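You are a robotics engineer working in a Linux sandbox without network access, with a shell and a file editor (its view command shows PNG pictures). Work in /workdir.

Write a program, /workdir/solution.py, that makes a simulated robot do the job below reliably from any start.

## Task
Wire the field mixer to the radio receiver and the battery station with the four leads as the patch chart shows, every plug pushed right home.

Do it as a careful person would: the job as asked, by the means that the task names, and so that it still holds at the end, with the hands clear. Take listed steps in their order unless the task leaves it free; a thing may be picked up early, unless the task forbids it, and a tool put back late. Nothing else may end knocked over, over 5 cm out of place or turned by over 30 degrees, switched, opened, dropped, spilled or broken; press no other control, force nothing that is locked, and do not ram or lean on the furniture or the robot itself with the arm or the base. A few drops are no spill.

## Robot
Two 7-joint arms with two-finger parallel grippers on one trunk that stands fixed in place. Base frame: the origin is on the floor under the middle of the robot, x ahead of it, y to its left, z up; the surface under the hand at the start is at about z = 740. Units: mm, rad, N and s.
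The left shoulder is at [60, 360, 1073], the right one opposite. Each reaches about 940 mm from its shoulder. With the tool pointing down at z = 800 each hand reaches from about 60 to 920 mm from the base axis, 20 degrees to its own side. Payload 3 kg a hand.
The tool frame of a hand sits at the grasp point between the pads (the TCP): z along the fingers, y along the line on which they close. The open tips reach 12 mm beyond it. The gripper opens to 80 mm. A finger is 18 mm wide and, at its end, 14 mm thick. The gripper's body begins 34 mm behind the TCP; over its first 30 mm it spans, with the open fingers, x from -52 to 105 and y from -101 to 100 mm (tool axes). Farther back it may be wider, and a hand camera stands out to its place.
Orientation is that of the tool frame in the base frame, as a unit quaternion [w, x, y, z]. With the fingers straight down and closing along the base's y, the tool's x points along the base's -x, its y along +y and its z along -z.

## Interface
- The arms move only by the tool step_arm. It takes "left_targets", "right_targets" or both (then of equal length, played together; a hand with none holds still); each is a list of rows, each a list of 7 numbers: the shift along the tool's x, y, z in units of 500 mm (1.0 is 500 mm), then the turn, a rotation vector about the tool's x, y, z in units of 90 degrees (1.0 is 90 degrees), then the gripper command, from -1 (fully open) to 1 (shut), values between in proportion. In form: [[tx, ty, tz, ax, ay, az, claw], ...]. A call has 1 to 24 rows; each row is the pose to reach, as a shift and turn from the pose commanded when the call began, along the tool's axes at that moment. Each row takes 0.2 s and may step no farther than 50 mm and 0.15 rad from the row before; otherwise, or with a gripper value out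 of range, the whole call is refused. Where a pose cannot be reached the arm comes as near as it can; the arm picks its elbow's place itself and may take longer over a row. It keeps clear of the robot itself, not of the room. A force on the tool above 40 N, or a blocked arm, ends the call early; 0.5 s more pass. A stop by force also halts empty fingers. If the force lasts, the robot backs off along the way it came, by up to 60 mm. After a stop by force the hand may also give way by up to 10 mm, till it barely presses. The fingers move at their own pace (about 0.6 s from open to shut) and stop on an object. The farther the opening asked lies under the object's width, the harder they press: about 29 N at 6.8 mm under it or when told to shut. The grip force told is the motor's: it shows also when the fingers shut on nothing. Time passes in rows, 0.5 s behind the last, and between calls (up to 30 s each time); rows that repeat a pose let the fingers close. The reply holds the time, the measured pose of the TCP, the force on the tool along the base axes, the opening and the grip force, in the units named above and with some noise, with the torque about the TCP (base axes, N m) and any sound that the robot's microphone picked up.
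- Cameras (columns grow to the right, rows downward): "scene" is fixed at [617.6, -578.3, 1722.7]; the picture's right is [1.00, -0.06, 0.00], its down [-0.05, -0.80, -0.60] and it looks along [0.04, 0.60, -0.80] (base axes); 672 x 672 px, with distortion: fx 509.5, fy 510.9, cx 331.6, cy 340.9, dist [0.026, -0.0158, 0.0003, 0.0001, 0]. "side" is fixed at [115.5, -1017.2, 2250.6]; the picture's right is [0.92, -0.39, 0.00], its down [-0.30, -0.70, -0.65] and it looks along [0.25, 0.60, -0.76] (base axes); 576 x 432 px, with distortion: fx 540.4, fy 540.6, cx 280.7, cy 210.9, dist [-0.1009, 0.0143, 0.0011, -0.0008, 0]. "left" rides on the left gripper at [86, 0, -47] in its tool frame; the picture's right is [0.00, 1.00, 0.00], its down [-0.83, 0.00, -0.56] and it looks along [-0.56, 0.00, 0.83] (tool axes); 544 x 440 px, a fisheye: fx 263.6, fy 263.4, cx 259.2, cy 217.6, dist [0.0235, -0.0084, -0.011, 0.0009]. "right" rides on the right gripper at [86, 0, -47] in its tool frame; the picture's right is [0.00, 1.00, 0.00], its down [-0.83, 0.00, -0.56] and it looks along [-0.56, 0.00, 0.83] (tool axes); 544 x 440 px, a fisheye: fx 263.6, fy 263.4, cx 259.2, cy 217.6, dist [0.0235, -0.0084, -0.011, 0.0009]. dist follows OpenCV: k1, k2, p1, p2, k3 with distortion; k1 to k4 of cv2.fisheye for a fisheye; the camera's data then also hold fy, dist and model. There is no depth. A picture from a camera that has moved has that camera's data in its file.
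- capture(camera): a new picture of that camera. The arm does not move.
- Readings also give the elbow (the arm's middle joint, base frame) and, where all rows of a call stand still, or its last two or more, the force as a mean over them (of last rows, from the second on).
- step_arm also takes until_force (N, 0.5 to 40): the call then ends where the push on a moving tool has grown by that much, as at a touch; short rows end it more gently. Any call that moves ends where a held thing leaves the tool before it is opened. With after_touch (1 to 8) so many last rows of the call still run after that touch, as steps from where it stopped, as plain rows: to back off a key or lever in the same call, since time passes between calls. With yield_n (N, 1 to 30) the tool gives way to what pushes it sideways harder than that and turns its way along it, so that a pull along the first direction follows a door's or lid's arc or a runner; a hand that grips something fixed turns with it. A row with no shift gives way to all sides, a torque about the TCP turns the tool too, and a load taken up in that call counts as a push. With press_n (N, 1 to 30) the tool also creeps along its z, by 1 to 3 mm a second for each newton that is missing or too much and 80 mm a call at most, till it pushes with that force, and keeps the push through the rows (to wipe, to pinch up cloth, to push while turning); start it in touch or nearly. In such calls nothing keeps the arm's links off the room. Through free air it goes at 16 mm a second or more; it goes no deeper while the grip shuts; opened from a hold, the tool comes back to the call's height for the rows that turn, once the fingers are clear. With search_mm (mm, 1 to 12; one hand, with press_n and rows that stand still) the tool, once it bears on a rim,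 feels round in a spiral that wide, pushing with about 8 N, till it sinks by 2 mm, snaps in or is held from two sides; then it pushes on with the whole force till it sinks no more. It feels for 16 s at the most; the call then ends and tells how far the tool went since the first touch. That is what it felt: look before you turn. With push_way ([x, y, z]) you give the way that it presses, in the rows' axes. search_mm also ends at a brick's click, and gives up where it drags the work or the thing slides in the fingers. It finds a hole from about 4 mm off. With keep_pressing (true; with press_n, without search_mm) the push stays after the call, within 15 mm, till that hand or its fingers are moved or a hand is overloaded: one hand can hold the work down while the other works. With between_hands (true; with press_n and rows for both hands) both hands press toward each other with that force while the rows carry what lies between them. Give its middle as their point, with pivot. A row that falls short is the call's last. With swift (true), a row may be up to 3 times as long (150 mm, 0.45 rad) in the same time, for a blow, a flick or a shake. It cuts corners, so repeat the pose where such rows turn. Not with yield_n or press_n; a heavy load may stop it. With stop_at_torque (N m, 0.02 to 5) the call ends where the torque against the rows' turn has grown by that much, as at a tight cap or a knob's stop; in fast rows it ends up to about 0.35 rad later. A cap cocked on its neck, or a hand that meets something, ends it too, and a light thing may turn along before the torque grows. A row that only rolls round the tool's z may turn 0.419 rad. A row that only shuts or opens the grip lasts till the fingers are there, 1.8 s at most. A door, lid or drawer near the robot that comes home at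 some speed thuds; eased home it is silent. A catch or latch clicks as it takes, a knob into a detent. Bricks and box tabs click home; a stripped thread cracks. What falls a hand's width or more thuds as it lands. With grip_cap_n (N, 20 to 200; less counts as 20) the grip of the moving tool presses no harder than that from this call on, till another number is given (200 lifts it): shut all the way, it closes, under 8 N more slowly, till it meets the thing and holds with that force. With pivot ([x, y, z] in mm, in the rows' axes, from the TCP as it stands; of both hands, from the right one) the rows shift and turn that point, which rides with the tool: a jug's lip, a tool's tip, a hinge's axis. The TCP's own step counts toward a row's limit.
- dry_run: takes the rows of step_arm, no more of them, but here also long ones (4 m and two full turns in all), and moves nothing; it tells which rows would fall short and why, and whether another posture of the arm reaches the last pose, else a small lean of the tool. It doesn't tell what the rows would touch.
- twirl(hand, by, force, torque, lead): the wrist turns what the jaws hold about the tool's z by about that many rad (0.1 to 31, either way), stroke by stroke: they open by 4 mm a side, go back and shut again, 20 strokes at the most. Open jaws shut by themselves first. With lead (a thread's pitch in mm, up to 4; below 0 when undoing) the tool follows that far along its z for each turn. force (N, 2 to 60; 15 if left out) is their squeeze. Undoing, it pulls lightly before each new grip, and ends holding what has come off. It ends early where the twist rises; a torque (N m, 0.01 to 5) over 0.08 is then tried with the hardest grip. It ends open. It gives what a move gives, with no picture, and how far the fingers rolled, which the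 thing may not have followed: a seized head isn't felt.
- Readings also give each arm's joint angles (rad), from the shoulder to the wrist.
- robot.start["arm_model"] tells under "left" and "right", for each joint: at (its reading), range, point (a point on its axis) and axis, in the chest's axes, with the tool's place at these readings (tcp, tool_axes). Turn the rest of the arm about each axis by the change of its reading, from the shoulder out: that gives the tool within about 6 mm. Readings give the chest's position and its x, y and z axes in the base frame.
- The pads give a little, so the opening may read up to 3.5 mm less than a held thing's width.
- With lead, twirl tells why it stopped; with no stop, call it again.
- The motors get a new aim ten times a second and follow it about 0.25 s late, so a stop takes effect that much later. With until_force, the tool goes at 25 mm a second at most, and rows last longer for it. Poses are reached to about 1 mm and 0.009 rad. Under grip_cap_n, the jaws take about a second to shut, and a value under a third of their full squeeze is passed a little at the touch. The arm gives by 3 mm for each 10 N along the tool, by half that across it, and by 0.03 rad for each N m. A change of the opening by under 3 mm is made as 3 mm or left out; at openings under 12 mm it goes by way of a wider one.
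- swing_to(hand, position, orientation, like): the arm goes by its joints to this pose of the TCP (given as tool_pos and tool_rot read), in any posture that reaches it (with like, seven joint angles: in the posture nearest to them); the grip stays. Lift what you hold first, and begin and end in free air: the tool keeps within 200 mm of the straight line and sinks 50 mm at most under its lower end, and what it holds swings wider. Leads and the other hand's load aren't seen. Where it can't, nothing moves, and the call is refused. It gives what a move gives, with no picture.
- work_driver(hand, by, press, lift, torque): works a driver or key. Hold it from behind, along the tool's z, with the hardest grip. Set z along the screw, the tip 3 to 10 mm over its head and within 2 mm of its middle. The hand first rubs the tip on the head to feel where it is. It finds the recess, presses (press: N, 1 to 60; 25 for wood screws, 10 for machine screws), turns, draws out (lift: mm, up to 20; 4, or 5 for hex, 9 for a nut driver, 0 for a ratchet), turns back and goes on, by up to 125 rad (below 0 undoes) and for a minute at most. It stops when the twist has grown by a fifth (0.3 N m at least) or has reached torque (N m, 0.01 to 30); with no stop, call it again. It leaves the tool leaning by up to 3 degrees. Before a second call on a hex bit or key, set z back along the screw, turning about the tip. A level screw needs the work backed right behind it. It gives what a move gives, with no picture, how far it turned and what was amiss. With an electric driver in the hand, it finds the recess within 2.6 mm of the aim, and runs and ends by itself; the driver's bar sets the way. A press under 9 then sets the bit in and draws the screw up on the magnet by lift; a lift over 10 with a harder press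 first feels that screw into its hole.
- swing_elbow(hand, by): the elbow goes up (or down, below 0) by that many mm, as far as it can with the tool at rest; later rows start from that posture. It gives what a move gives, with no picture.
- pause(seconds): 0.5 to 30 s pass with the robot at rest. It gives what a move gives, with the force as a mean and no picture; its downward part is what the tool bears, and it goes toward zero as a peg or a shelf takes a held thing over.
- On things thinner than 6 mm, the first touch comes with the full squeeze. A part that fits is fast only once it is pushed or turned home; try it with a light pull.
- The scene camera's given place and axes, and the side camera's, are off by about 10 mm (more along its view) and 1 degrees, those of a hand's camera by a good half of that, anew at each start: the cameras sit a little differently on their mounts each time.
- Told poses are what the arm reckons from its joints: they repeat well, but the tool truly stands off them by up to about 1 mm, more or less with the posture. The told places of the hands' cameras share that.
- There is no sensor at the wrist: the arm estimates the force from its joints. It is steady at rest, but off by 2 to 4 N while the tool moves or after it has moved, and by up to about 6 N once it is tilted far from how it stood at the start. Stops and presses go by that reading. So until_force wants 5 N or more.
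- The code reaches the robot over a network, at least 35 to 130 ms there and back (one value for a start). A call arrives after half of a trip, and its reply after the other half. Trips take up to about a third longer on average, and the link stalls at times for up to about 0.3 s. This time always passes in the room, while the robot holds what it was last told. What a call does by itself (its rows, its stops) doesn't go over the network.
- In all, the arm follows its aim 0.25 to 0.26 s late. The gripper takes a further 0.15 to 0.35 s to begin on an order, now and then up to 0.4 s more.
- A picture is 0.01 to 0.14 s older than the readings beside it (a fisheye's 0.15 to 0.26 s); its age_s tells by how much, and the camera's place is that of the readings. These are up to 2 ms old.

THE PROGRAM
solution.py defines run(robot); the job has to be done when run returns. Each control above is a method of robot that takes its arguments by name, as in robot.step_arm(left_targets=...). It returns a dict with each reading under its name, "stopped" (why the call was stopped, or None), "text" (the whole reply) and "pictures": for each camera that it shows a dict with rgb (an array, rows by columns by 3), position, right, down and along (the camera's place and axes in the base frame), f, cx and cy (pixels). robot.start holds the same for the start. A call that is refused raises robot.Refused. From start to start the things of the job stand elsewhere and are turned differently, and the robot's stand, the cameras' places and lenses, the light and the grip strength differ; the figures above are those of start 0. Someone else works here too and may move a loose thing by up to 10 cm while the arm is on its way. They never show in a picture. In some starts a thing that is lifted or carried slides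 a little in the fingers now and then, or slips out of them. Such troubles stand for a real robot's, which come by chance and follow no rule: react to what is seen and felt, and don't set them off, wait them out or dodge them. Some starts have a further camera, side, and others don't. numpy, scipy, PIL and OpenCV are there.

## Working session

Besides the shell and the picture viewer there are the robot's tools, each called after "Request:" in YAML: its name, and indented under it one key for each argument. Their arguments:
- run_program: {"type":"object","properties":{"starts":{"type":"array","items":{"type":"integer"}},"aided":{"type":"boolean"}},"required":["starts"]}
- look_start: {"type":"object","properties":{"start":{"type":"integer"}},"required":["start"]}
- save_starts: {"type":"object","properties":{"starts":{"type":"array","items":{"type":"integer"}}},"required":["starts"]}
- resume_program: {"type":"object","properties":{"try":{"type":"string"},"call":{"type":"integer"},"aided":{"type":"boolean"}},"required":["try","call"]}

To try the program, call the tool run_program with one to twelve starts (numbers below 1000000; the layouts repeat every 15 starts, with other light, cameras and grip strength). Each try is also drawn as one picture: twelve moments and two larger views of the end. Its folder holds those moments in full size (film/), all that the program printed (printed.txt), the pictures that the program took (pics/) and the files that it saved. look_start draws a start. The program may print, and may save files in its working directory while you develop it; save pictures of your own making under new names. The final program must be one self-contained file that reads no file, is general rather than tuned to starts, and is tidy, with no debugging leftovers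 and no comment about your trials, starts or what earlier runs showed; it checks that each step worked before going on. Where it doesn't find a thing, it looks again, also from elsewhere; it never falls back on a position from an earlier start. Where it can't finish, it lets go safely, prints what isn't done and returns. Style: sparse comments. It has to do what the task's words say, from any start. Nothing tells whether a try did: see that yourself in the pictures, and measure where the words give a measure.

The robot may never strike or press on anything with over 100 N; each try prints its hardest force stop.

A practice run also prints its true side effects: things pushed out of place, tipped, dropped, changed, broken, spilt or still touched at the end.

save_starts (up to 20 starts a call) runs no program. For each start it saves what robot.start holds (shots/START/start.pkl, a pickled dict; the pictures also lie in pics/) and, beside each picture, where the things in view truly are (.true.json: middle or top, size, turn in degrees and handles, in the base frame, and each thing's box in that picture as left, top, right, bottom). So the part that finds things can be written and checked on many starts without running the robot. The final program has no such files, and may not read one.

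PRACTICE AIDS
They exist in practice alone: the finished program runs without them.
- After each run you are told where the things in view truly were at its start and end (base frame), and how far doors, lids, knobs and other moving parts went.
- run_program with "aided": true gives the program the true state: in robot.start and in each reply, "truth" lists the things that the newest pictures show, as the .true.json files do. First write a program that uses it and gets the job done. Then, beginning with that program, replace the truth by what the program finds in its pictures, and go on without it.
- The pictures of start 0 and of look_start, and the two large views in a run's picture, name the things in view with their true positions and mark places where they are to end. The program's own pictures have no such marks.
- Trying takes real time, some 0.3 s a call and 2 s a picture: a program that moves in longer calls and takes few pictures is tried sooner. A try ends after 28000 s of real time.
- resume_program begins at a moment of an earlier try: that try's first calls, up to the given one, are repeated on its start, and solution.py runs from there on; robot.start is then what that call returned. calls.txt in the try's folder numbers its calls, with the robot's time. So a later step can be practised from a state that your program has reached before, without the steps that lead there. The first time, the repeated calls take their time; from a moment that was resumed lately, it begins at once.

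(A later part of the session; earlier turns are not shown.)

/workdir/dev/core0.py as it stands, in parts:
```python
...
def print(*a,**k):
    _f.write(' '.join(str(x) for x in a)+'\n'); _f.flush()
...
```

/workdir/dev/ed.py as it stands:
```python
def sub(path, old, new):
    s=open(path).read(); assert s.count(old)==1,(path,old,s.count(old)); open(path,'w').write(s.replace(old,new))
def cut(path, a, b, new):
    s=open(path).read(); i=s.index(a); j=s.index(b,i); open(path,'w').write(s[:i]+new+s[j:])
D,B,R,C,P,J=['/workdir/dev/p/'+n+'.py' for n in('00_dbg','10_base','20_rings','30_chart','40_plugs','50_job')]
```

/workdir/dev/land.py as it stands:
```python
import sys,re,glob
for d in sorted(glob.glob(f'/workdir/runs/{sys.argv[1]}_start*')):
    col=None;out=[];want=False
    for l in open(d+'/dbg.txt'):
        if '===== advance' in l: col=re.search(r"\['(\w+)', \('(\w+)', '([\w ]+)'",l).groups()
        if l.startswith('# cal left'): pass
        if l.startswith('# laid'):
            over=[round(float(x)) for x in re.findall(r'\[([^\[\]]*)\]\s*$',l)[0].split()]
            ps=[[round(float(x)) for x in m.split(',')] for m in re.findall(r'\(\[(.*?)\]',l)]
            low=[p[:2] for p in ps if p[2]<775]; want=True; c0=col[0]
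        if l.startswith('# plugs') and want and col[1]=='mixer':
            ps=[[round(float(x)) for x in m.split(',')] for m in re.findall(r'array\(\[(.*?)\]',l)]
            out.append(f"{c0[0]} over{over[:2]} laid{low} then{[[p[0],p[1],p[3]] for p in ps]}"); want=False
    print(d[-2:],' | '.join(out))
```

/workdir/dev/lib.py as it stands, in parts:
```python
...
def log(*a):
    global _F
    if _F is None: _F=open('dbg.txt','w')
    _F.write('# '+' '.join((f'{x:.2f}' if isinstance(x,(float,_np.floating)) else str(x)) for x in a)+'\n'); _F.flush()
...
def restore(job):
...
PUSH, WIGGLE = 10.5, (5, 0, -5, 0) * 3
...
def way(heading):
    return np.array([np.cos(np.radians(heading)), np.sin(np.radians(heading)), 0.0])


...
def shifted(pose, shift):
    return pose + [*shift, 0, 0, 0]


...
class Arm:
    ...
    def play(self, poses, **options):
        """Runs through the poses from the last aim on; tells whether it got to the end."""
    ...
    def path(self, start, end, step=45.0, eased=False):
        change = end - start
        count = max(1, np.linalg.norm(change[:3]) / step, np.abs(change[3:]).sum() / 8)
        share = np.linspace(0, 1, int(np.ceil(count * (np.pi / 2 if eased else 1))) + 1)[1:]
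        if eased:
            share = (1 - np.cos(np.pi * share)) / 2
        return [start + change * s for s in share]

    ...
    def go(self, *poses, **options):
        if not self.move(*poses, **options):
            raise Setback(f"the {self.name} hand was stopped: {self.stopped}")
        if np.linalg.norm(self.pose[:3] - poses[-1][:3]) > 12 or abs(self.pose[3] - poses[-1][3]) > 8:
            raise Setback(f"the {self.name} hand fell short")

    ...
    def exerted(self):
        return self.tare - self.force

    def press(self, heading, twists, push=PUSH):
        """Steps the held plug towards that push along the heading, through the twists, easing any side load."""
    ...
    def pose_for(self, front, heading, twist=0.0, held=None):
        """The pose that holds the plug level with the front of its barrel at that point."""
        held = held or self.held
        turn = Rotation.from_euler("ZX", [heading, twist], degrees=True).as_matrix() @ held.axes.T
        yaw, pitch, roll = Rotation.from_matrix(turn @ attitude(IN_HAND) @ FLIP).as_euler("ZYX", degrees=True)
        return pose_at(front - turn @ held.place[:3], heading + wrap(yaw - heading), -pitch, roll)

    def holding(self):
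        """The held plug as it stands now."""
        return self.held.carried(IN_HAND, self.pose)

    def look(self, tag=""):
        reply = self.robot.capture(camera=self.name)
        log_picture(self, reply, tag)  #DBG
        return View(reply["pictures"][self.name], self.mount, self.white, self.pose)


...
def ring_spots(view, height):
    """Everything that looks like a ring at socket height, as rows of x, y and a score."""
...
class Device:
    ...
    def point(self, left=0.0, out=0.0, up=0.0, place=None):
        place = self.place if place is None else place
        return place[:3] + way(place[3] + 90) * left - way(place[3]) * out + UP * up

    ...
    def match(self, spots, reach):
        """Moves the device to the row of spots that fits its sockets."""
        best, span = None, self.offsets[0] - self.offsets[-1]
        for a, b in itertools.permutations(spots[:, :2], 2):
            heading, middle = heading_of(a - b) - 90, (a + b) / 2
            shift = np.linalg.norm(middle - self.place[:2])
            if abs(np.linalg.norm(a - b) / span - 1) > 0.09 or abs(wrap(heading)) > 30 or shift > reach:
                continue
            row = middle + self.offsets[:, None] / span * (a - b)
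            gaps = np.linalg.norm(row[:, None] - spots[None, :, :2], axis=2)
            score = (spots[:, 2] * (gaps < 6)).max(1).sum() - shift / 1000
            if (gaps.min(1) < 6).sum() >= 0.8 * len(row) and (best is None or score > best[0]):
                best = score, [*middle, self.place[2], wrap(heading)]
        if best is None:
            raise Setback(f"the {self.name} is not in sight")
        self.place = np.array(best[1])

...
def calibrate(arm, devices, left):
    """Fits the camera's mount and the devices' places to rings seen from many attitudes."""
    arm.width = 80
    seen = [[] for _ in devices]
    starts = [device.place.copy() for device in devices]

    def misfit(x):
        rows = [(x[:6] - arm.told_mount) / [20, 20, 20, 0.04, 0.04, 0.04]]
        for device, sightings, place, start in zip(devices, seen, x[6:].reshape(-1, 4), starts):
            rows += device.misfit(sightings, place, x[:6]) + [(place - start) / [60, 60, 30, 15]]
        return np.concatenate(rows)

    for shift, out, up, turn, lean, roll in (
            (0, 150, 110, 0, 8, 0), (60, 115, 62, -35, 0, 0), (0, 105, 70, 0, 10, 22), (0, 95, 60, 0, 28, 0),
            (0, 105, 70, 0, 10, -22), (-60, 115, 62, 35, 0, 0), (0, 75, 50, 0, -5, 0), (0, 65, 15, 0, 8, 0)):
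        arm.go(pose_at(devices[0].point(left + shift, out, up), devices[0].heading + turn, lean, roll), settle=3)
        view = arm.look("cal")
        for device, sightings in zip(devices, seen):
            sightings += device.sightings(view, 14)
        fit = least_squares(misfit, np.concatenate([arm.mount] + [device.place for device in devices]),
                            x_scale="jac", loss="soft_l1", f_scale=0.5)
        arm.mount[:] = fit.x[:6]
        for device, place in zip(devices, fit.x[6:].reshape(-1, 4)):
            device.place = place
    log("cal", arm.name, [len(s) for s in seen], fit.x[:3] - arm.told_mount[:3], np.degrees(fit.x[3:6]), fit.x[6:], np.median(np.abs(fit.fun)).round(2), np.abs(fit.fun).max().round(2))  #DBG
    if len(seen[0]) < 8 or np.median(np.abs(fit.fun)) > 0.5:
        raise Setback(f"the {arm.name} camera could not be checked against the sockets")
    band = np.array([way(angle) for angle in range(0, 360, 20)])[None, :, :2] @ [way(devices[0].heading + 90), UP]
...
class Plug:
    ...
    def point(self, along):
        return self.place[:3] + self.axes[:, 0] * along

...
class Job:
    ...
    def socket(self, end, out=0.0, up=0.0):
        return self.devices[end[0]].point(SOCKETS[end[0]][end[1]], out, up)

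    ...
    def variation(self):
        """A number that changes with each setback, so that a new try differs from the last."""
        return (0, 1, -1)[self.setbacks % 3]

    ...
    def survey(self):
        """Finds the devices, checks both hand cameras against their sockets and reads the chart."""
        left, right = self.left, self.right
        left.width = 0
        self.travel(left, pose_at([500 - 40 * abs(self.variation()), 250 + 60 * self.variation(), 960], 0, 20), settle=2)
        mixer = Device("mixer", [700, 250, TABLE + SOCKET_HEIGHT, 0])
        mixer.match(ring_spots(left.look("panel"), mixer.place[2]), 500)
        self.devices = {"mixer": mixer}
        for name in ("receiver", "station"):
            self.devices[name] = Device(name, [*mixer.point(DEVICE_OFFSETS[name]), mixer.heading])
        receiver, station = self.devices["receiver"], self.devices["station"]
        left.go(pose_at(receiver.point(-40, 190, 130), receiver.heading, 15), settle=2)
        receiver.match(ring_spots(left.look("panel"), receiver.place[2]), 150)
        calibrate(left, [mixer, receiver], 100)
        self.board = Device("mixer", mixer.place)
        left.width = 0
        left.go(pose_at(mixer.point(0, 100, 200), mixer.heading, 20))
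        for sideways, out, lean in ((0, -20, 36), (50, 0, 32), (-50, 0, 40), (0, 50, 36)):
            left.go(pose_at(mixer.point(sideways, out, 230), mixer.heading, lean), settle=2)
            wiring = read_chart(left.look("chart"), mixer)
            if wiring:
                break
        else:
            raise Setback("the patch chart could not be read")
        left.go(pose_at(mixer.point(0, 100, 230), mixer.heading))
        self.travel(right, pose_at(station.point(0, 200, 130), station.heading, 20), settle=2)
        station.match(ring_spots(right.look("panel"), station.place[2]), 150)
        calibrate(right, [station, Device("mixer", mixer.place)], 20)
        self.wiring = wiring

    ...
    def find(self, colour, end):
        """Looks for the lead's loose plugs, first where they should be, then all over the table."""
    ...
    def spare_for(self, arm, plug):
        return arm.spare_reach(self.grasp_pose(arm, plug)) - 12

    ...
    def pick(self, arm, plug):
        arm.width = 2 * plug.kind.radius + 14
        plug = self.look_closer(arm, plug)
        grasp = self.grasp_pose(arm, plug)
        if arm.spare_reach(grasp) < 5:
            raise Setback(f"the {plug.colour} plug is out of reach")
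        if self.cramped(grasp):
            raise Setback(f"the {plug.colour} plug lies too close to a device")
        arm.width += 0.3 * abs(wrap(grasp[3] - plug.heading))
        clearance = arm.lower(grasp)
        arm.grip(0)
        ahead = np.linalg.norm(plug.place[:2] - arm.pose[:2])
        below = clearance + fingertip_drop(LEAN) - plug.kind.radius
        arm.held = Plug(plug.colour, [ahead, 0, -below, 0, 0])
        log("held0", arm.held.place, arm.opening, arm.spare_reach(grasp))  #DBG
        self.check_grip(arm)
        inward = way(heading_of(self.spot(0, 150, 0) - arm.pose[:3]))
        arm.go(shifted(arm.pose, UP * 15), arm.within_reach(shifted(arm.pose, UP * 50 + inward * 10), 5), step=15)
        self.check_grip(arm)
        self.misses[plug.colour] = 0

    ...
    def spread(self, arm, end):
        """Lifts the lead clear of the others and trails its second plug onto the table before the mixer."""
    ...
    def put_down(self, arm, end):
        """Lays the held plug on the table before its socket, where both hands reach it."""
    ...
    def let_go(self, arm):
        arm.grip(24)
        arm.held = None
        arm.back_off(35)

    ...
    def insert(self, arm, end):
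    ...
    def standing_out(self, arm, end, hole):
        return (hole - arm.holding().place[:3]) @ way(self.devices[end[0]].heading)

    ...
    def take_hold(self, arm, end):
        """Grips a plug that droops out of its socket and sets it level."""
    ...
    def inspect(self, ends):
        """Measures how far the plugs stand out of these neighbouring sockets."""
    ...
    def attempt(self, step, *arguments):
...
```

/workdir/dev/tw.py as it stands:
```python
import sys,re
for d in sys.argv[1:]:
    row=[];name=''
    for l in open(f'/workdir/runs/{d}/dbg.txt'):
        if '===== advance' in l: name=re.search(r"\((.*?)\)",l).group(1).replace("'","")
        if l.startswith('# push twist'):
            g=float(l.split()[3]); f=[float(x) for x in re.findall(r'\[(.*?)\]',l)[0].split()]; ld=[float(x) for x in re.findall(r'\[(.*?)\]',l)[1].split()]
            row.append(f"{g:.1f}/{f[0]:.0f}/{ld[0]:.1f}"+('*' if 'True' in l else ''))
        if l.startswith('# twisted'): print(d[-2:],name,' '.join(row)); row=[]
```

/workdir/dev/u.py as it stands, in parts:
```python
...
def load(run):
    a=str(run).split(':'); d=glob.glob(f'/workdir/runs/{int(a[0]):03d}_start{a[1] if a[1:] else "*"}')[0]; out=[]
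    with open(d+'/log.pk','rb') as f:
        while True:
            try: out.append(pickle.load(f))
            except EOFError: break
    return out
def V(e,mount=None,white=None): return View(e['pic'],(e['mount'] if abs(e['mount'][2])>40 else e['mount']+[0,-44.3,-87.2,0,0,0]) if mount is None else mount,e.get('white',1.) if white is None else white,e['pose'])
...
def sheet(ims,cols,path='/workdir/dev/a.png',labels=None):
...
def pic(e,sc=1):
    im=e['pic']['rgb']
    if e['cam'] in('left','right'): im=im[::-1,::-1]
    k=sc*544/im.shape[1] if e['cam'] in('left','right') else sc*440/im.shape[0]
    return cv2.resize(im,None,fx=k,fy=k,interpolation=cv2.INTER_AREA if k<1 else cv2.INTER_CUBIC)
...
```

```bash
cd /workdir/dev; grep -E "^# (cal|pic .* panel|SETB)" ../runs/036_start63/dbg.txt | head -12 | cut -c1-220; python - <<'EOF'
from u import *
L=load('36:63')
P=[e for e in L if e['tag']=='panel']
R=[e for e in P if e['cam']=='right']
for e in R[:3]:
    v=V(e); print(e['pose'], e['mount']); print(ring_spots(v,791).round(2))
print([ (t['name'],t['centre'],t['yaw']) for t in R[0]['truth'] if 'station' in t['name'] or 'mixer' in t['name']])
sheet([pic(e,1.3) for e in R[:2]],2)
EOF
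```

```text
# pic 0 panel left
# pic 1 panel left
# cal left [39, 12] [-0.79  1.23 12.95] [ 0.1  -0.44 -0.01] [709.16 283.54 790.98  -1.01 713.59 543.62 791.07  -0.89] 0.08 0.65
# pic 11 panel right
# SETBACK the station is not in sight
# pic 13 panel left
# pic 14 panel left
# cal left [39, 12] [-0.77  1.29 13.04] [ 0.13 -0.45 -0.07] [709.2  283.67 791.    -0.91 713.46 543.63 790.85  -0.87] 0.11 0.65
# pic 24 panel right
# SETBACK the station is not in sight
# pic 26 panel left
# pic 27 panel left
[506.7   42.7  920.2   -1.28  19.92  -0.01] [ -0.44 -43.78 -87.57   0.     0.     0.  ]
[[722.04  78.99   0.47]
 [725.17 292.64   0.44]
 [720.51   2.34   0.43]
 [723.6  204.78   0.42]
 [723.6  248.81   0.42]
 [725.17 336.17   0.42]
 [725.17 378.98   0.39]
 [726.75 424.41   0.38]
 [764.28 331.19   0.21]]
[504.7   39.5  920.4   -1.64  20.04   0.06] [ -0.44 -43.78 -87.57   0.     0.     0.  ]
[[ 721.59   79.24    0.45]
 [ 724.74  249.51    0.44]
 [ 724.74  293.26    0.44]
 [ 723.16  204.94    0.43]
 [ 724.74  336.28    0.43]
 [ 721.59    2.72    0.43]
 [ 726.34  381.01    0.39]
 [ 726.34  424.24    0.37]
 [ 767.25  333.91    0.26]
 [ 767.25  383.39    0.25]
 [ 627.67 -157.72    0.21]]
[506.8   35.3  920.9   -0.64  20.17  -0.35] [ -0.44 -43.78 -87.57   0.     0.     0.  ]
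[[ 722.05   79.91    0.45]
 [ 720.51    3.21    0.45]
 [ 725.16  294.36    0.45]
 [ 723.6   206.45    0.43]
 [ 725.16  337.17    0.43]
 [ 725.16  250.11    0.43]
 [ 725.16  380.69    0.4 ]
 [ 726.75  425.44    0.37]
 [ 626.73 -158.69    0.23]
 [ 766.02  334.78    0.2 ]]
[('battery station', [754.0, 33.0, 797.0], -91.0), ('field mixer', [758.0, 283.0, 793.0], -91.0)]
```

View /workdir/dev/a.png

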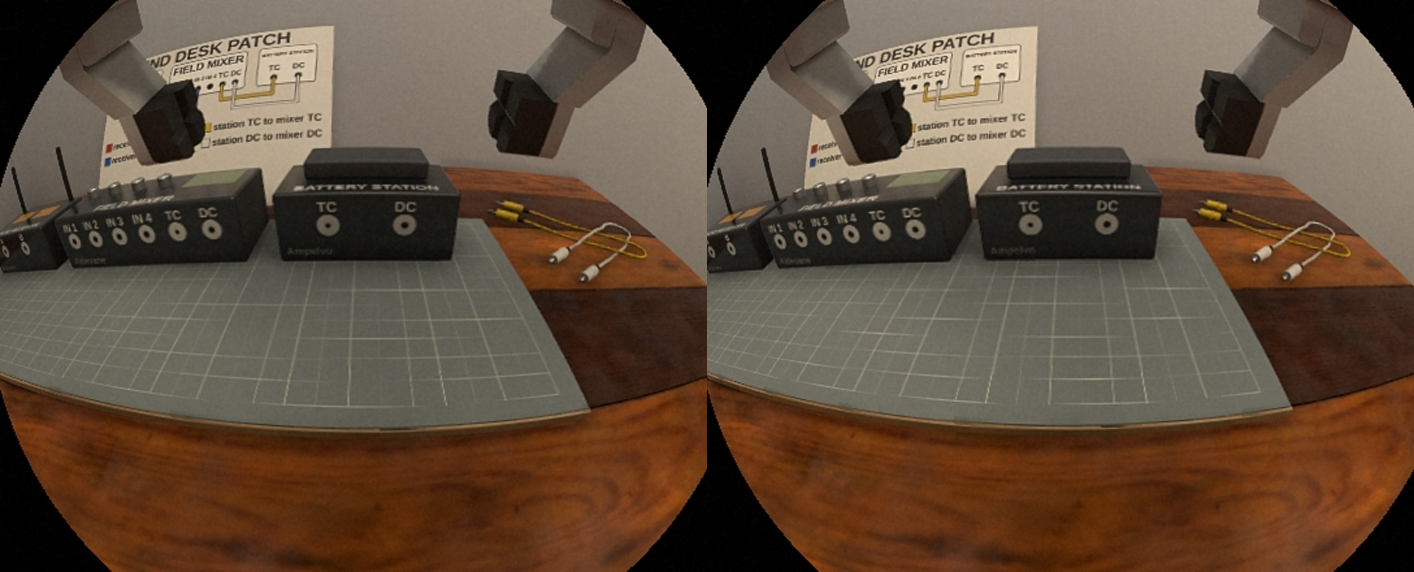

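```bash
cd /workdir/dev; grep -h "^# cal" ../runs/03[146]_start*/dbg.txt | sed 's/\] \[/|/g' | awk -F'|' '{print $1"|"$2"|"$3}' | cut -c7-90 | sort -u | awk '{k=$0; gsub(/[|\[\]]/," ",k); split(k,a," "); m=sqrt(a[4]^2+a[5]^2+a[6]^2); if (m>8) print int(m), $0}' | sort -n | tail -12; python - <<'EOF'
from u import *
import glob
for d in sorted(glob.glob('/workdir/runs/034_start*'))+sorted(glob.glob('/workdir/runs/036_start[456][3459]'))+sorted(glob.glob('/workdir/runs/036_start6[67]')):
    s=d.split('start')[1]; L=[]
    with open(d+'/log.pk','rb') as f:
        for _ in range(14): L.append(pickle.load(f))
    e=[e for e in L if e['tag']=='panel' and e['cam']=='right'][0]
    m=e['mount'].copy()
    sp=ring_spots(V(e),791); sp=sp[sp[:,2]>0.2]
    sp=sp[np.argsort(sp[:,1])]
    good=sp[np.abs(sp[:,0]-np.median(sp[np.argsort(-sp[:,2])[:4],0]))<25]
    print(s,len(sp),np.diff(good[:,1]).round(0),good[:,2].round(2)[-3:])
EOF
```

```text
12 left [36, 9| -3.7    4.47 -11.31|-0.31  0.14 -0.  
12 left [39, 12|-0.63  1.39 12.83| 0.11 -0.42  0.03
12 left [39, 12|-1.16  1.66 12.71| 0.19 -0.4  -0.03
12 left [39, 15|7.32 1.14 9.65| 0.14  0.1  -0.24
12 left [40, 15| -1.15  -3.69 -11.95| 0.09 -0.34  0.13
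12 left [41, 15|  2.64 -10.1   -6.07|-0.59 -0.18  0.38
13 left [36, 9| -4.38   4.61 -11.4 |-0.28  0.17 -0.16
13 left [39, 12|-0.77  1.29 13.04| 0.13 -0.45 -0.07
13 left [39, 12|-0.79  1.23 12.95| 0.1  -0.44 -0.01
13 left [39, 12|-1.03  1.56 13.03| 0.18 -0.43 -0.1 
13 left [39, 14| 5.75 -1.51 12.29|-0.01  0.31  0.35
15 left [40, 12|-0.84 -0.55 15.45|-0.23  0.07  0.11
35 9 [ 71. 118.  41.  43.  41.  42.  44.] [0.29 0.27 0.26]
40 9 [ 70. 117.  40.  41.  40.  42.  41.] [0.47 0.47 0.45]
42 9 [ 71. 119.  42.  42.  41.  41.  42.] [0.36 0.35 0.32]
46 12 [ 74. 125.  44.  44.  46.  45.  46.] [0.42 0.39 0.41]
47 8 [ 71. 115.  41.  40.  40.  38.  42.] [0.27 0.23 0.23]
48 8 [ 69. 115.  41.  40.  39.  40.  41.] [0.34 0.3  0.28]
49 10 [ 70. 116.  41.  40.  41.  40.  40.] [0.38 0.33 0.3 ]
51 9 [ 73. 118.  41.  42.  41.  39.  40.] [0.34 0.29 0.31]
52 9 [ 66. 108.  38.  37.  36.  36.  37.] [0.41 0.41 0.35]
53 8 [ 71. 117.  42.  41.  40.  40.  43.] [0.4  0.38 0.34]
56 10 [ 73. 118.  40.  41.  40.  41.  38.] [0.44 0.39 0.34]
58 8 [ 69. 112.  39.  39.  39.  35.  36.] [0.42 0.45 0.39]
45 8 [ 69. 112.  39.  37.  38.  37.  38.] [0.44 0.43 0.37]
49 9 [ 71. 116.  40.  41.  40.  40.  41.] [0.38 0.34 0.33]
54 8 [ 66. 108.  38.  38.  38.  35.  36.] [0.43 0.44 0.4 ]
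59 9 [ 69. 117.  40.  41.  42.  41.  45.] [0.46 0.47 0.36]
63 9 [ 77. 126.  44.  44.  44.  43.  45.] [0.42 0.39 0.38]
66 8 [ 67. 110.  39.  38.  39.  37.  41.] [0.38 0.35 0.31]
67 9 [ 68. 111.  39.  38.  38.  38.  37.] [0.44 0.41 0.36]
```

```bash
cd /workdir; python dev/land.py 036 | cut -c1-300; for s in 35 46 47 49 58 45 54 59 66 67 71; do echo "$s: $(grep '^# twisted' runs/036_start$s/dbg.txt | awk '{printf "%s/%s%s ",$3,$4,($5=="True"?"*":"")}')"; done; grep -h -B2 "force on the tool" runs/036_start*/dbg.txt | grep -v "^--" | cut -c1-150
```

```text
35: 7/0.95 9/-1.36* 5/-1.47* 6/-1.96* 8/-2.80* 9/-3.88* 13/-5.31* 10/-2.83* 10/-3.97* 
46: 6/-2.17* 6/-1.93* 9/-2.27* 6/-1.36* 11/-6.08* 10/-2.98* 12/-5.31* 8/-3.51* 
47: 5/-3.34* 5/-1.38* 5/-3.01* 6/-2.53* 9/-2.71* 9/-2.06* 10/-3.06* 13/-3.63* 
49: 5/-0.93* 4/-2.03* 6/-1.46* 5/-1.30* 11/-6.52* 9/-3.31* 13/-4.66* 9/-2.98* 
58: 5/-0.20* 6/-0.61* 6/-0.98* 6/-1.87* 12/-4.91* 10/-2.06* 10/-2.60* 8/-1.46* 
45: 5/-2.50* 5/-2.35* 7/0.77 5/-1.08* 7/-2.78* 5/-0.13* 10/3.34 9/-1.91* 8/-2.07* 8/-1.43* 8/-2.16* 9/-2.74* 
54: 5/-1.82* 4/-1.10* 4/-1.95* 6/-3.69* 6/-2.88* 7/-6.47* 14/-1.03 10/4.50 8/6.45 9/6.03 7/7.14 12/3.45 7/7.14 10/6.04 10/-3.38* 11/-4.17* 11/-6.57* 11/-3.59* 
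59: 4/-0.23* 4/-1.00* 5/0.16* 7/3.86 5/-0.35* 10/-4.58* 9/-3.01* 9/-0.92* 8/0.21* 10/-2.64* 
66: 10/-2.39* 4/-1.18* 5/-2.03* 8/-3.38* 4/0.65* 11/-0.28* 7/6.95 9/6.20 11/-3.21* 13/-4.26* 13/-4.83* 14/-5.85* 
67: 6/-1.94* 5/-2.32* 6/-0.24* 6/-3.60* 10/-4.05* 9/-1.86* 9/-3.47* 10/-3.20* 
71: 3/-2.18* 7/-3.89* 6/-1.42* 7/-1.20* 5/-1.42* 8/-3.47* 16/-0.92 11/-2.67* 12/-3.73* 9/-4.29* 13/-7.10* 
t 409.0 l [444.1  166.9  753.9   83.17   7.88   0.06] e[-0.03  0.3  -0.31] F[-1.5 -0.2  1.8] op 32.0 q[51, 26, -19, 146, 5, 13, 111] 
# push down -2 1.69 [ 0.4  0.9 -0.8]
t 410.0 l [444.3  166.6  752.8   83.17   7.88   0.06] e[ 0.17 -0.   -0.16] F[-1.  -0.6  3. ] op 32.0 q[52, 26, -20, 146, 8, 13, 109] ['stopped in row 
t 574.7 l [ 440.1   343.7   754.5  -100.35    8.12    0.25] e[ 0.06 -0.36  0.29] F[-1.8  1.4  0.3] op 28.0 q[14, 21, -5, 151, 53, 13, -143] 
# push down -2 2.29 [ 2.5 -1.   0.5]
t 575.7 l [ 439.9   344.    752.8  -100.34    8.13    0.08] e[-0.14 -0.06 -0.16] F[0.4 0.3 1.8] op 28.0 q[14, 21, -5, 151, 53, 12, -144] ['stopped in 
t 758.5 l [ 419.8   408.3   754.6  -111.17    7.8     0.22] e[-0.27 -0.17  0.39] F[-0.3 -0.3  1.6] op 28.0 q[4, 20, -6, 154, 45, 13, -157] 
# push down -2 2.39 [-1.   0.3 -0.7]
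t 759.7 l [ 419.6   408.3   752.9  -111.16    7.83    0.06] e[-0.47 -0.17 -0.06] F[0.  0.6 1. ] op 28.0 q[3, 20, -5, 154, 45, 13, -157] ['stopped in r
# closer [569.33 190.37 744.58  82.98   0.  ] 0.97 False [(array([-1.41, -0.68,  1.42]), 90)]
t 334.6 l [566.3  167.8  774.1   82.58   8.12   0.2 ] e[-0.34 -0.74  0.39] F[-0.7 -0.4  1. ] op 26.0 q[39, 32, -16, 126, 2, 26, 106] 
t 336.1 l [567.3  168.5  763.4   83.32   8.12   0.15] e[ 0.83  0.33 -2.01] F[ 0.1 -1.2  1.3] op 26.0 q[40, 34, -17, 125, 4, 25, 105] ['stopped in row 
t 337.3 l [567.1  168.5  763.2   83.03   7.9   -0.25] e[ 0.13 -0.02  3.14] F[ 0.5 -1.3 -0.2] op 26.0 q[40, 34, -17, 125, 4, 24, 105] ['stopped in row 
# closer [569.07 190.25 744.58  82.81   0.  ] 1.00 False [(array([-1.26, -0.97,  1.42]), 90)]
t 364.5 l [566.9  168.6  774.3   82.53   8.13  -0.12] e[0.59 0.18 0.59] F[-0.9 -0.1  1.3] op 25.8 q[39, 32, -16, 126, 2, 26, 106] 
t 366.1 l [566.8  168.2  763.5   82.92   7.62   0.15] e[ 0.19 -0.31 -2.01] F[-1.7 -0.5  0.5] op 25.8 q[39, 34, -15, 125, 3, 25, 106] ['stopped in row 
t 367.2 l [567.1  167.7  763.6   82.84   8.36   0.12] e[ 0.54 -0.61  3.49] F[-2.3 -0.1 -0.5] op 25.8 q[39, 34, -16, 125, 2, 25, 106] ['stopped in row 
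t 744.7 l [540.4  608.5  753.7  -92.67   7.95  -0.14] e[-0.12  0.42 -0.01] F[ 0.6 -1.6  1.2] op 28.0 q[-36, 34, 8, 123, 5, 27, -127] 
# push down -2 1.99 [-0.4  0.4 -0.3]
t 745.7 l [540.3  608.5  752.4  -92.67   7.95  -0.14] e[-0.22  0.42 -0.06] F[ 0.2 -1.6  2.3] op 28.0 q[-36, 34, 8, 123, 5, 27, -127] ['stopped in row 
t 609.5 l [ 429.7   127.2   755.1  -232.37    8.26    0.1 ] e[ 0.13  0.16 -0.17] F[1.7 0.5 0.5] op 33.1 q[-33, 49, 58, 136, -70, 48, -153] 
# push down -2 1.83 [ 1.2 -0.5  0.8]
t 610.4 l [ 429.9   127.2   753.5  -232.37    8.26    0.1 ] e[ 0.33  0.16 -0.52] F[1.4 1.4 0.7] op 33.1 q[-33, 50, 57, 136, -70, 48, -153] ['stopped i
t 129.4 r [465.9  153.5  791.8   65.98   4.8    0.03] e[-0.62  0.53  0.7 ] F[-1.8 -1.5  0.7] op 33.0 q[75, 44, -25, 104, 33, 34, -36] 
t 133.4 r [468.   162.9  774.9  -57.8    7.91  -0.09] e[-1.41  0.35 -0.07] F[-0.9 -2.9  1. ] op 33.0 q[95, 62, -49, 93, 47, 52, 87] 
t 135.2 r [469.8  163.3  764.8  -57.67   7.74   0.2 ] e[ 1.1   0.57 -1.63] F[-0.2 -4.6  1.6] op 33.0 q[94, 63, -48, 93, 47, 51, 87] ['stopped in row 5
t 136.3 r [470.   163.   764.8  -58.08   8.16   0.2 ] e[0.4  0.07 3.42] F[-0.3 -4.1  3.1] op 33.0 q[94, 63, -48, 93, 47, 51, 88] ['stopped in row 2 (r
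# closer [509.46 168.42 745.83 -37.43  -0.  ] 0.91 False [(array([-0.11, -0.76,  0.17]), 90)]
t 151.9 r [491.9  181.8  775.4  -37.3    8.02  -0.08] e[-0.09  0.01  0.43] F[ 0.9 -3.2  1.7] op 26.0 q[70, 51, -20, 90, 11, 41, 86] 
t 153.8 r [493.3  182.3  763.1  -37.3    8.02  -0.08] e[ 1.36  0.5  -3.58] F[ 0.7 -2.5  0.8] op 26.0 q[69, 53, -19, 89, 11, 41, 86] ['stopped in row 5
t 155.2 r [492.4  181.8  762.9  -37.3    8.02  -0.08] e[-0.24 -0.25  2.37] F[ 0.8 -2.3  1. ] op 26.0 q[69, 53, -19, 89, 11, 41, 86] ['stopped in row 2
# closer [470.02 140.6  745.83 -81.41  -0.  ] 0.62 False [(array([ 0.31, -0.83,  1.17]), 84)]
t 169.6 r [466.5  162.3  775.2  -57.65   7.85   0.  ] e[-0.23 -0.05  0.23] F[ 3.  -2.6 -0.3] op 33.0 q[64, 46, -12, 97, 2, 41, 111] 
t 171.4 r [467.5  163.1  764.4  -57.56   7.8    0.1 ] e[ 0.89  0.77 -2.18] F[ 2.3 -2.3 -1.7] op 33.0 q[68, 48, -16, 96, 8, 41, 108] ['stopped in row 5
t 172.6 r [466.8  163.7  764.3  -58.08   8.31   0.15] e[-0.31  0.97  3.12] F[ 1.4 -2.5  1.6] op 33.0 q[69, 48, -17, 96, 7, 41, 109] ['stopped in row 2
# closer [507.39 166.34 745.83 -39.31  -0.  ] 0.79 False [(array([ 0.7 , -0.51,  0.17]), 90)]
t 187.1 r [490.4  180.8  775.8  -39.13   7.87   0.12] e[0.03 0.52 0.83] F[ 0.  -2.4 -0.2] op 26.0 q[64, 50, -13, 91, 3, 41, 92] 
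t 189.1 r [491.7  180.8  763.2  -39.49   8.16   0.  ] e[ 1.32  0.26 -3.68] F[ 0.3 -2.2  1. ] op 25.8 q[64, 51, -13, 90, 3, 40, 93] ['stopped in row 5 
t 190.4 r [490.4  180.2  763.2  -39.59   8.16   0.01] e[-0.63 -0.34  2.62] F[ 0.5 -1.5  0.6] op 26.0 q[64, 51, -13, 90, 3, 40, 93] ['stopped in row 2 
# closer [469.18 140.68 745.83 -81.55  -0.  ] 0.62 False [(array([-0.63, -0.89,  1.17]), 85)]
t 205.5 r [465.3  162.3  775.1  -58.06   8.01  -0.01] e[-0.65 -0.14  0.13] F[ 0.7 -3.8  1.5] op 33.0 q[65, 46, -12, 97, 2, 41, 112] 
t 207.4 r [466.9  163.6  764.1  -57.51   7.84   0.25] e[ 1.28  1.23 -2.43] F[ 1.6 -2.7  1.3] op 33.0 q[68, 48, -16, 96, 7, 40, 109] ['stopped in row 5
t 208.6 r [466.6  163.8  764.1  -57.91   7.7    0.06] e[0.18 0.78 3.07] F[ 2.8 -2.9  0.6] op 33.0 q[68, 48, -16, 96, 7, 41, 109] ['stopped in row 2 (r
# closer [506.94 166.16 745.83 -38.79  -0.  ] 0.91 False [(array([ 0.16, -0.59,  0.17]), 90)]
t 223.4 r [489.6  180.   774.9  -38.79   8.01   0.39] e[-0.19  0.06 -0.07] F[ 1.2 -1.3 -1.7] op 26.0 q[64, 49, -13, 92, 3, 40, 92] 
t 225.3 r [491.5  180.3  762.7  -38.76   7.8   -0.05] e[ 1.81  0.33 -3.73] F[ 0.8 -1.7  2. ] op 25.8 q[64, 51, -13, 90, 3, 40, 92] ['stopped in row 5 Traceback (most recent call last):
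  File "/workdir/dev/land.py", line 5, in <module>
    if '===== advance' in l: col=re.search(r"\['(\w+)', \('(\w+)', '([\w ]+)'",l).groups()
                                 ^^^^^^^^^^^^^^^^^^^^^^^^^^^^^^^^^^^^^^^^^^^^^^^^^^^^^^^
AttributeError: 'NoneType' object has no attribute 'groups'
```

```bash
cd /workdir/dev; grep -h "^# cal right" ../runs/03[46]_start*/dbg.txt | sed 's/\] \[/|/g' | awk -F'|' '{n=split($4,a,"]"); print substr($1,12),"|",$2,"|",a[2]}' | sort -u | cut -c1-70 | column -c 220 | head; grep -n "pic .*above" ../runs/036_start67/dbg.txt | head -8 | tr '\n' ' '; python - <<'EOF'
from u import *
L=load('36:67'); A=[e for e in L if e['tag']=='above']
L2=load('36:54'); A2=[e for e in L2 if e['tag']=='above' and abs(e['pose'][0]-569)<15 and abs(e['pose'][1]-190)<30]
print([(t['name'],t['centre']) for t in A2[0]['truth']])
sheet([pic(e,1.1) for e in (A[1],A[2],A2[0])],3)
EOF
awk '/===== advance \[\(.receiver., .B/{p=1} /===== advance \[\(.mixer., .IN 3/{p=0} p' ../runs/036_start54/dbg.txt | grep -E "^# (dev|gap|twisted|levelled|held )" | cut -c1-130 | sed 's/array//'
```

```text
62:# pic 21 above right 97:# pic 25 above right 116:# pic 28 above right 134:# pic 31 above right 152:# pic 34 above right 170:# pic 37 above right 188:# pic 40 above right 237:# pic 47 above right [('red lead', [663.0, 826.0, 743.0]), ('red plug', [705.0, 700.0, 747.0]), ('red plug', [743.0, 720.0, 747.0]), ('blue lead', [525.0, 723.0, 743.0]), ('blue plug', [498.0, 593.0, 747.0]), ('blue plug', [540.0, 591.0, 747.0]), ('yellow lead', [829.0, -404.0, 743.0]), ('yellow plug', [841.0, -280.0, 746.0]), ('yellow plug', [882.0, -291.0, 746.0]), ('white lead', [598.0, 10.0, 765.0]), ('white plug', [761.0, -55.0, 791.0]), ('white plug', [568.0, 174.0, 746.0]), ('work board', [734.0, 231.0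, 745.0]), ('field mixer', [819.0, 232.0, 793.0]), ('battery station', [824.0, -18.0, 797.0]), ('radio receiver', [814.0, 487.0, 826.0])]
# dev [763.88 489.82 789.99   0.3 ] 2 [[767.8, 486.2, 1.0]]
# held [21.95  0.26 -6.8  -0.27  2.23] share 1.00 rise 1.71 tilt 1.23 12.60 [(([-0.46, -0.76,  0.86]), 91)]
# twisted 14 -1.03 False
# gap blue 11.10 share 0.97 true [9.0]
# dev [767.22 489.44 790.19   1.22] 2 [[769.8, 484.4, 2.0]]
# levelled [ 0.7 -0.1 -0.9] [(([ 1.28, -0.21,  0.62]), 90)]
# twisted 10 4.50 False
# gap blue 11.08 share 0.94 true [9.3]
# dev [769.08 488.43 789.86   1.99] 2 [[771.9, 483.5, 3.0]]
# levelled [ 0.2 -1.8  0.9] [(([0.84, 0.03, 1.09]), 90)]
# twisted 8 6.45 False
# gap blue 11.15 share 1.00 true [9.6]
# dev [770.2  488.38 789.76   2.25] 2 [[772.9, 483.5, 3.0]]
# levelled [ 1.5  0.  -1.1] [(([1.62, 0.12, 1.16]), 90)]
# twisted 9 6.03 False
# gap blue 11.13 share 1.00 true [9.6]
# dev [771.14 488.26 790.03   2.35] 2 [[773.9, 483.5, 3.0]]
# levelled [ 0.5 -0.1  0.9] [(([ 0.7 , -0.26,  0.99]), 90)]
# twisted 7 7.14 False
# gap blue 11.16 share 0.97 true [10.0]
# dev [771.5  488.22 789.92   2.47] 2 [[774.9, 483.5, 3.0]]
# levelled [ 0.1 -0.1  1. ] [(([ 1.36, -0.71,  0.7 ]), 90)]
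# twisted 12 3.45 False
# gap blue 11.06 share 0.97 true [9.5]
# dev [773.74 487.74 789.91   2.83] 2 [[776.9, 482.7, 4.0]]
# levelled [2.7 1.3 0.6] [(([ 1.62, -0.12,  1.1 ]), 90)]
# twisted 7 7.14 False
# gap blue 11.16 share 1.00 true [9.5]
# dev [774.68 487.96 789.89   3.03] 2 [[777.9, 482.7, 4.0]]
# levelled [0.4 0.8 0.6] [(([ 0.7 , -0.96,  0.95]), 90)]
# twisted 10 6.04 False
# gap blue 11.14 share 1.00 true [9.9]
# dev [775.88 487.52 789.86   3.31] 2 [[778.9, 482.7, 4.0]]
# levelled [ 0.   0.4 -0.4] [(([1.36, 0.24, 1.11]), 90)]
# twisted 10 -3.38 True
# gap blue 0.03 share 1.00 true [-1.5]
# dev [776.36 487.46 789.94   3.48] 2 [[778.9, 482.7, 4.0]]bash: column: command not found
```

View /workdir/dev/a.png

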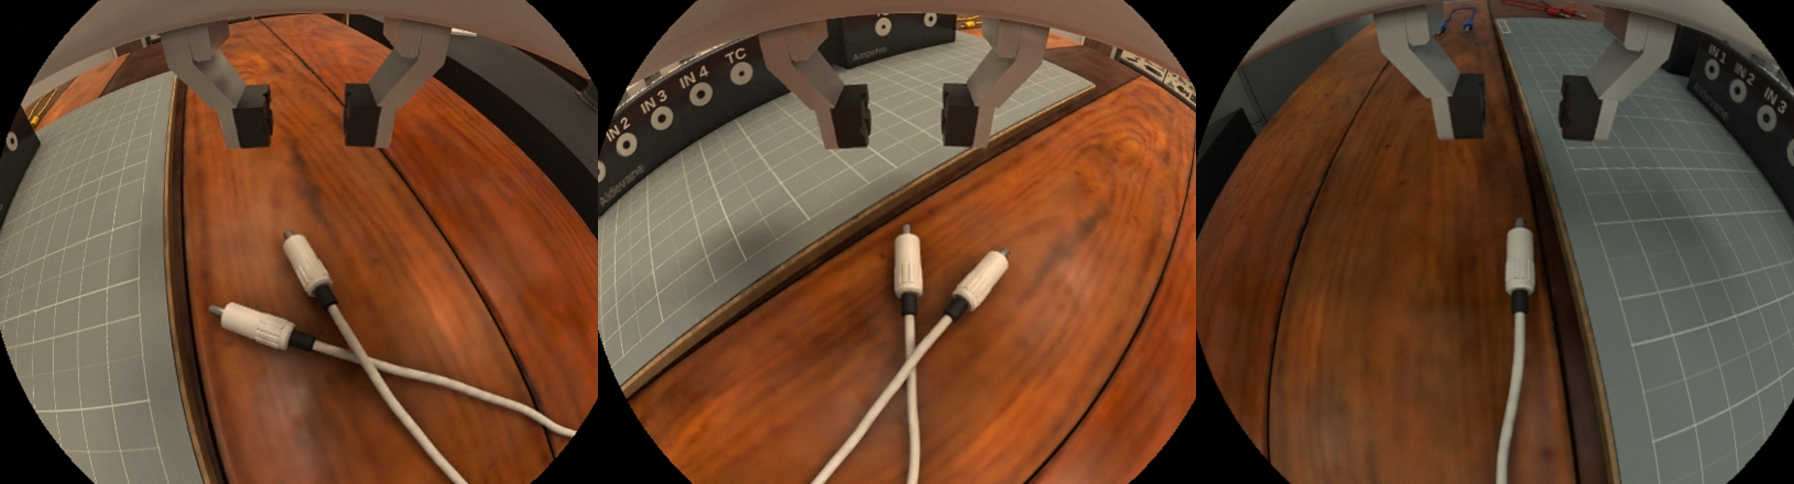

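```bash
cd /workdir/dev; sed -i "s/name=re.search(r\"\\\\((.\*?)\\\\)\",l)/name=re.search(r\"\\\\((.*?)\\\\)\",l)/" tw.py; python tw.py 036_start54 036_start66 | grep -E "receiver|IN" | cut -c1-230; awk '/===== advance \[\(.receiver., .B/{p=1} /===== advance \[\(.mixer., .IN 3/{p=0} p' ../runs/036_start54/dbg.txt | grep -B1 "^# push twist" | grep -v "^--" | sed -n '29,48p' | cut -c1-150; grep -h "^# held0" ../runs/036_start{54,66,35,46,58}/dbg.txt | awk '{print $(NF-1)}' | tr '\n' ' '
```

```text
54 receiver, B 8.0/4/0.4 6.5/7/0.7 6.1/6/1.2 4.8/9/1.3 4.3/7/1.3 3.7/7/1.7 3.0/9/1.9 2.3/8/1.7 1.8/9/1.8 1.1/9/1.6 0.6/7/1.5 -0.1/10/1.9 -0.5/8/1.7 -1.0/11/2.0
54 receiver, B 10.6/7/1.9 9.9/7/2.3 9.0/6/2.4 8.0/10/2.8 7.6/6/2.5 6.5/9/2.9 6.0/9/2.7 5.4/8/2.5 4.9/9/2.8 4.5/8/2.8
54 receiver, B 10.2/6/1.6 9.4/7/2.0 9.1/9/2.5 8.0/9/1.8 7.5/8/1.9 7.0/9/2.1 6.6/9/1.9 6.5/9/2.1
54 receiver, B 11.0/9/2.4 10.4/7/2.2 9.4/8/2.3 8.7/9/2.2 8.0/8/2.0 7.5/6/2.2 6.8/12/2.7 6.5/5/1.9 6.0/10/3.0
54 receiver, B 10.6/9/1.9 10.0/7/1.8 9.2/9/1.9 8.8/8/2.0 8.1/9/2.0 7.6/8/2.0 7.1/8/2.1
54 receiver, B 10.9/8/2.3 10.1/7/2.2 9.0/9/2.2 8.5/5/2.1 7.5/8/2.8 6.9/10/2.9 6.4/9/2.7 5.7/9/2.4 5.2/7/2.3 4.5/9/2.8 3.9/9/2.6 3.5/8/2.5
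54 receiver, B 10.5/8/1.7 9.8/7/1.6 9.3/7/2.0 8.3/10/2.1 7.9/7/1.9 7.3/12/2.4 7.1/8/1.9
54 receiver, B 10.6/9/1.9 10.2/9/1.9 9.8/8/1.8 9.1/7/1.8 8.4/8/2.3 7.5/10/2.2 7.0/9/2.0 6.7/9/2.0 6.2/10/2.0 6.0/8/2.0
54 receiver, B 10.9/7/2.2 9.7/5/2.1 8.7/8/2.6 8.0/7/2.8 5.2/0/1.1 2.6/5/1.0 0.6/1/0.6 -1.3/3/1.2* -3.0/4/1.6 -3.4/8/2.9
54 mixer, IN 3 10.5/4/1.0 9.7/9/2.0 8.9/4/1.6 8.0/7/2.5 6.0/5/1.6 3.8/3/0.8 1.5/2/0.8 -0.6/4/1.1 -3.0/1/0.7* -3.8/7/2.4 -4.2/11/2.9
54 receiver, A 9.3/5/0.7 8.6/8/1.5 7.6/8/1.3 7.0/7/1.5 5.8/6/1.5 3.2/2/0.3 0.7/3/0.1 -1.8/2/-0.2 -4.3/2/-0.2* -5.5/5/0.8 -6.6/5/1.4
54 mixer, IN 1 10.5/9/2.2 9.9/5/2.1 9.0/8/2.6 8.2/7/2.6 7.9/7/3.3 5.4/1/1.7 2.8/2/1.6 0.2/5/1.5 -2.0/5/0.8* -3.1/5/1.3 -3.6/10/2.3
66 receiver, B 10.1/9/1.6 9.7/9/1.6 9.1/8/1.5 8.6/8/1.6 8.1/8/2.0 7.6/9/2.2 7.0/9/1.8
66 receiver, B 10.7/7/1.8 10.1/7/2.1 9.2/7/2.3 8.4/11/2.5 8.1/6/2.1 7.6/10/2.9 6.8/10/2.4 6.5/9/2.2 6.2/9/2.4
66 receiver, B 10.8/6/2.0 9.9/6/2.2 9.3/8/2.8 8.5/8/2.6 7.9/8/2.6 5.9/2/1.4 3.3/2/1.2 0.7/3/1.0 -1.4/3/1.1* -2.8/4/1.8 -3.2/10/3.1
66 mixer, IN 3 10.2/8/0.8 9.7/7/1.0 8.9/9/1.2 8.6/6/1.2 7.7/8/1.8 5.0/3/-0.3 3.4/4/0.2 1.5/3/0.2 -0.6/6/0.1 -2.1/3/-0.1 -3.8/6/0.3* -4.0/7/1.5 -4.3/13/2.3
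66 receiver, A 10.5/4/0.9 9.6/7/1.9 8.6/7/1.7 7.9/8/2.0 7.4/7/2.1 6.5/7/2.2 4.9/5/1.6 2.6/2/0.9 0.2/5/1.0 -1.5/4/0.8 -3.5/5/0.7* -4.6/5/1.1 -4.8/8/2.4
66 mixer, IN 1 10.6/7/1.4 9.8/5/1.5 9.0/9/2.3 7.5/6/1.4 6.7/7/1.8 6.1/6/2.3 4.6/6/1.9 2.0/4/0.5 0.2/1/0.5 -2.2/4/0.6 -4.0/4/0.5* -5.0/7/1.6 -5.2/7/2.3 -5.8/10/2.7
t 851.9 l [735.7  453.9  794.3    1.39   7.34  -0.2 ] e[-1.95 -0.06 -0.12] F[-7.7 -0.4  3.6] op 12.6 q[-14, 43, 6, 101, -6, 29, -3] 
# push twist 10.55 [ 6.7  0.8 -2.4] [1.95 0.06 0.12] False 
t 855.3 l [736.4  453.7  794.1    1.39   6.99  -0.2 ] e[-2.33 -0.18 -0.68] F[-8.  -1.   2.1] op 12.6 q[-14, 43, 6, 100, -6, 30, -3] 
# push twist 9.88 [ 7.   1.4 -0.9] [2.33 0.18 0.68] False 
t 858.7 l [737.3  453.8  794.1    1.28   7.11  -0.31] e[-2.43  0.01 -0.76] F[-6.6  0.7  3.5] op 12.6 q[-14, 43, 6, 100, -6, 30, -3] 
# push twist 8.97 [ 5.6 -0.3 -2.3] [ 2.43 -0.01  0.76] False 
t 862.1 l [738.3  453.6  794.1    1.27   6.99  -0.08] e[-2.83 -0.28 -1.09] F[-11.1  -1.4   4.1] op 12.6 q[-13, 43, 6, 100, -6, 30, -3] 
# push twist 7.98 [10.1  1.8 -2.9] [2.83 0.28 1.09] False 
t 865.5 l [738.7  453.5  794.2    1.28   7.11  -0.31] e[-2.54 -0.11 -1.5 ] F[-6.5 -0.7  0.6] op 12.6 q[-13, 43, 6, 100, -5, 30, -4] 
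# push twist 7.58 [5.5 1.1 0.6] [2.54 0.11 1.5 ] False 
t 868.9 l [739.8  453.2  794.2    1.5    6.88  -0.21] e[-2.86 -0.41 -1.48] F[-10.2  -3.7   0.4] op 12.6 q[-14, 44, 7, 99, -7, 30, -3] 
# push twist 6.50 [9.2 4.1 0.8] [2.86 0.41 1.48] False 
t 872.3 l [740.3  453.1  794.2    1.63   6.99  -0.44] e[-2.72  0.22 -1.33] F[-10.3  -2.2   2.2] op 12.6 q[-14, 44, 7, 99, -6, 30, -3] 
# push twist 6.00 [ 9.3  2.6 -1. ] [ 2.72 -0.22  1.33] False 
t 875.7 l [740.9  452.9  794.6    1.61   6.99  -0.1 ] e[-2.46  0.38 -1.08] F[-8.7 -1.9  0.8] op 12.6 q[-14, 44, 6, 99, -6, 30, -3] 
# push twist 5.40 [7.7 2.3 0.4] [ 2.46 -0.38  1.08] False 
t 879.1 l [741.4  452.8  794.5    1.62   6.99  -0.21] e[-2.75  0.55 -1.13] F[-9.8 -0.6  3.5] op 12.6 q[-14, 44, 6, 99, -6, 30, -3] 
# push twist 4.90 [ 8.8  1.  -2.3] [ 2.75 -0.55  1.13] False 
t 882.5 l [741.8  452.7  794.5    1.61   6.99  -0.1 ] e[-2.83  0.56 -1.47] F[-8.5  0.  -0.1] op 12.6 q[-13, 44, 6, 99, -6, 30, -3] 
# push twist 4.50 [7.5 0.4 1.3] [ 2.83 -0.56  1.47] False 
10.90 10.60 10.60 10.60 10.60 10.90 10.60 12.60 12.90 12.60 12.60 10.50 10.50 10.50 10.50 10.50 10.50 12.50 12.50 12.50 12.50 10.60 10.60 10.60 10.60 10.60 10.60 12.80 12.80 12.80 12.80 10.70 10.70 10.70 10.70 10.50 10.50 12.60 12.60 12.60 12.80 10.80 10.50 10.50 10.80 10.80 10.80 12.60 12.60 12.60 12.60 
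```

```bash
cd /workdir/dev; cat > e.py <<'EOF'
from ed import *
sub(R,'> 0.09 or','> 0.2 or')
sub(R,'''    seen = [[] for _ in devices]
    starts =''','''    views, seen = [], []
    starts =''')
sub(R,'''        view = arm.look("cal")
        for device, sightings in zip(devices, seen):
            sightings += device.sightings(view, 14)
''','''        views.append(arm.look("cal"))
        seen = [[sighting for view in views for sighting in device.sightings(view, 14)] for device in devices]
''')
sub(J,'''receiver.point(-40, 190, 130)''','''receiver.point(-40, 190 + 30 * self.variation(), 130)''')
sub(J,'''station.point(0, 200, 130)''','''station.point(0, 200 + 30 * self.variation(), 130)''')
sub(J,'''        arm.width = 2 * plug.kind.radius + 14
''','''        arm.width = 2 * plug.kind.radius + (14 if self.misses[plug.colour] < 2 else 8)
''')
EOF
python e.py; cat > t_x.py <<'EOF'
VARIANTS = [(5,10.5,0.8),(5,13.5,0),(9,11.5,0.5),(5,16,0),(3,12,0.5),(5,12,0.5)]
def work_home(self, arm, end, hole):
    dev = self.devices[end[0]]; inward = way(dev.heading)
    A, push, rise = VARIANTS.pop(0); log("-----", A, push, rise)
    def gap(): return self.standing_out(arm, end, hole)
    cycle = [A/2, A, A/2, 0, -A/2, -A, -A/2, 0] * 2 if A > 7 else [A, 0, -A, 0] * 3
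    row = []; snapped = 0; before = dev.place.copy()
    for k in range(14):
        if k > 2 and arm.exerted() @ inward > 6.5 and not snapped: push += rise
        arm.press(dev.heading, cycle, 10.5 if snapped else push)
        row.append(f"{gap():.1f}/{arm.exerted() @ inward:.0f}/{(arm.aim - arm.pose)[:3] @ inward:.1f}" + "*" * ("snap" in arm.text))
        snapped += snapped > 0 or "snap" in arm.text
        if snapped > 1 or gap() < -6: break
    eased = arm.pose_for(arm.holding().point(0.5), dev.heading)
    arm.play(arm.path(arm.aim, eased) + [eased])
    self.let_go(arm)
    self.inspect([end])
    log("result", " ".join(row), "| gap", self.gaps.get(end), "moved", (dev.place - before)[[0,1,3]])
    self.take_hold(arm, end)
    for _ in range(22):
        if self.standing_out(arm, end, self.socket(end)) < arm.held.kind.pin + 4:
            arm.press(dev.heading, WIGGLE, -PUSH)
    arm.go(shifted(arm.pose, -inward * 30))
    del self.gaps[end]
    self.put_down(arm, end)
Job.work_home = work_home
def run(robot):
    job = restore(Job(robot))
    job.attempt(job.survey)
    arm, end = job.left, ("receiver", "B")
    plug = max(job.find("blue", end), key=lambda p: job.spare_for(arm, p))
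    job.pick(arm, plug); job.spread(arm, end); job.insert(arm, end)
    while VARIANTS:
        plug = max(job.find("blue", end), key=lambda p: p.place[1])
        job.pick(arm, plug); job.insert(arm, end)
EOF
python build.py debug t_x.py
```

```text
(no output)
```

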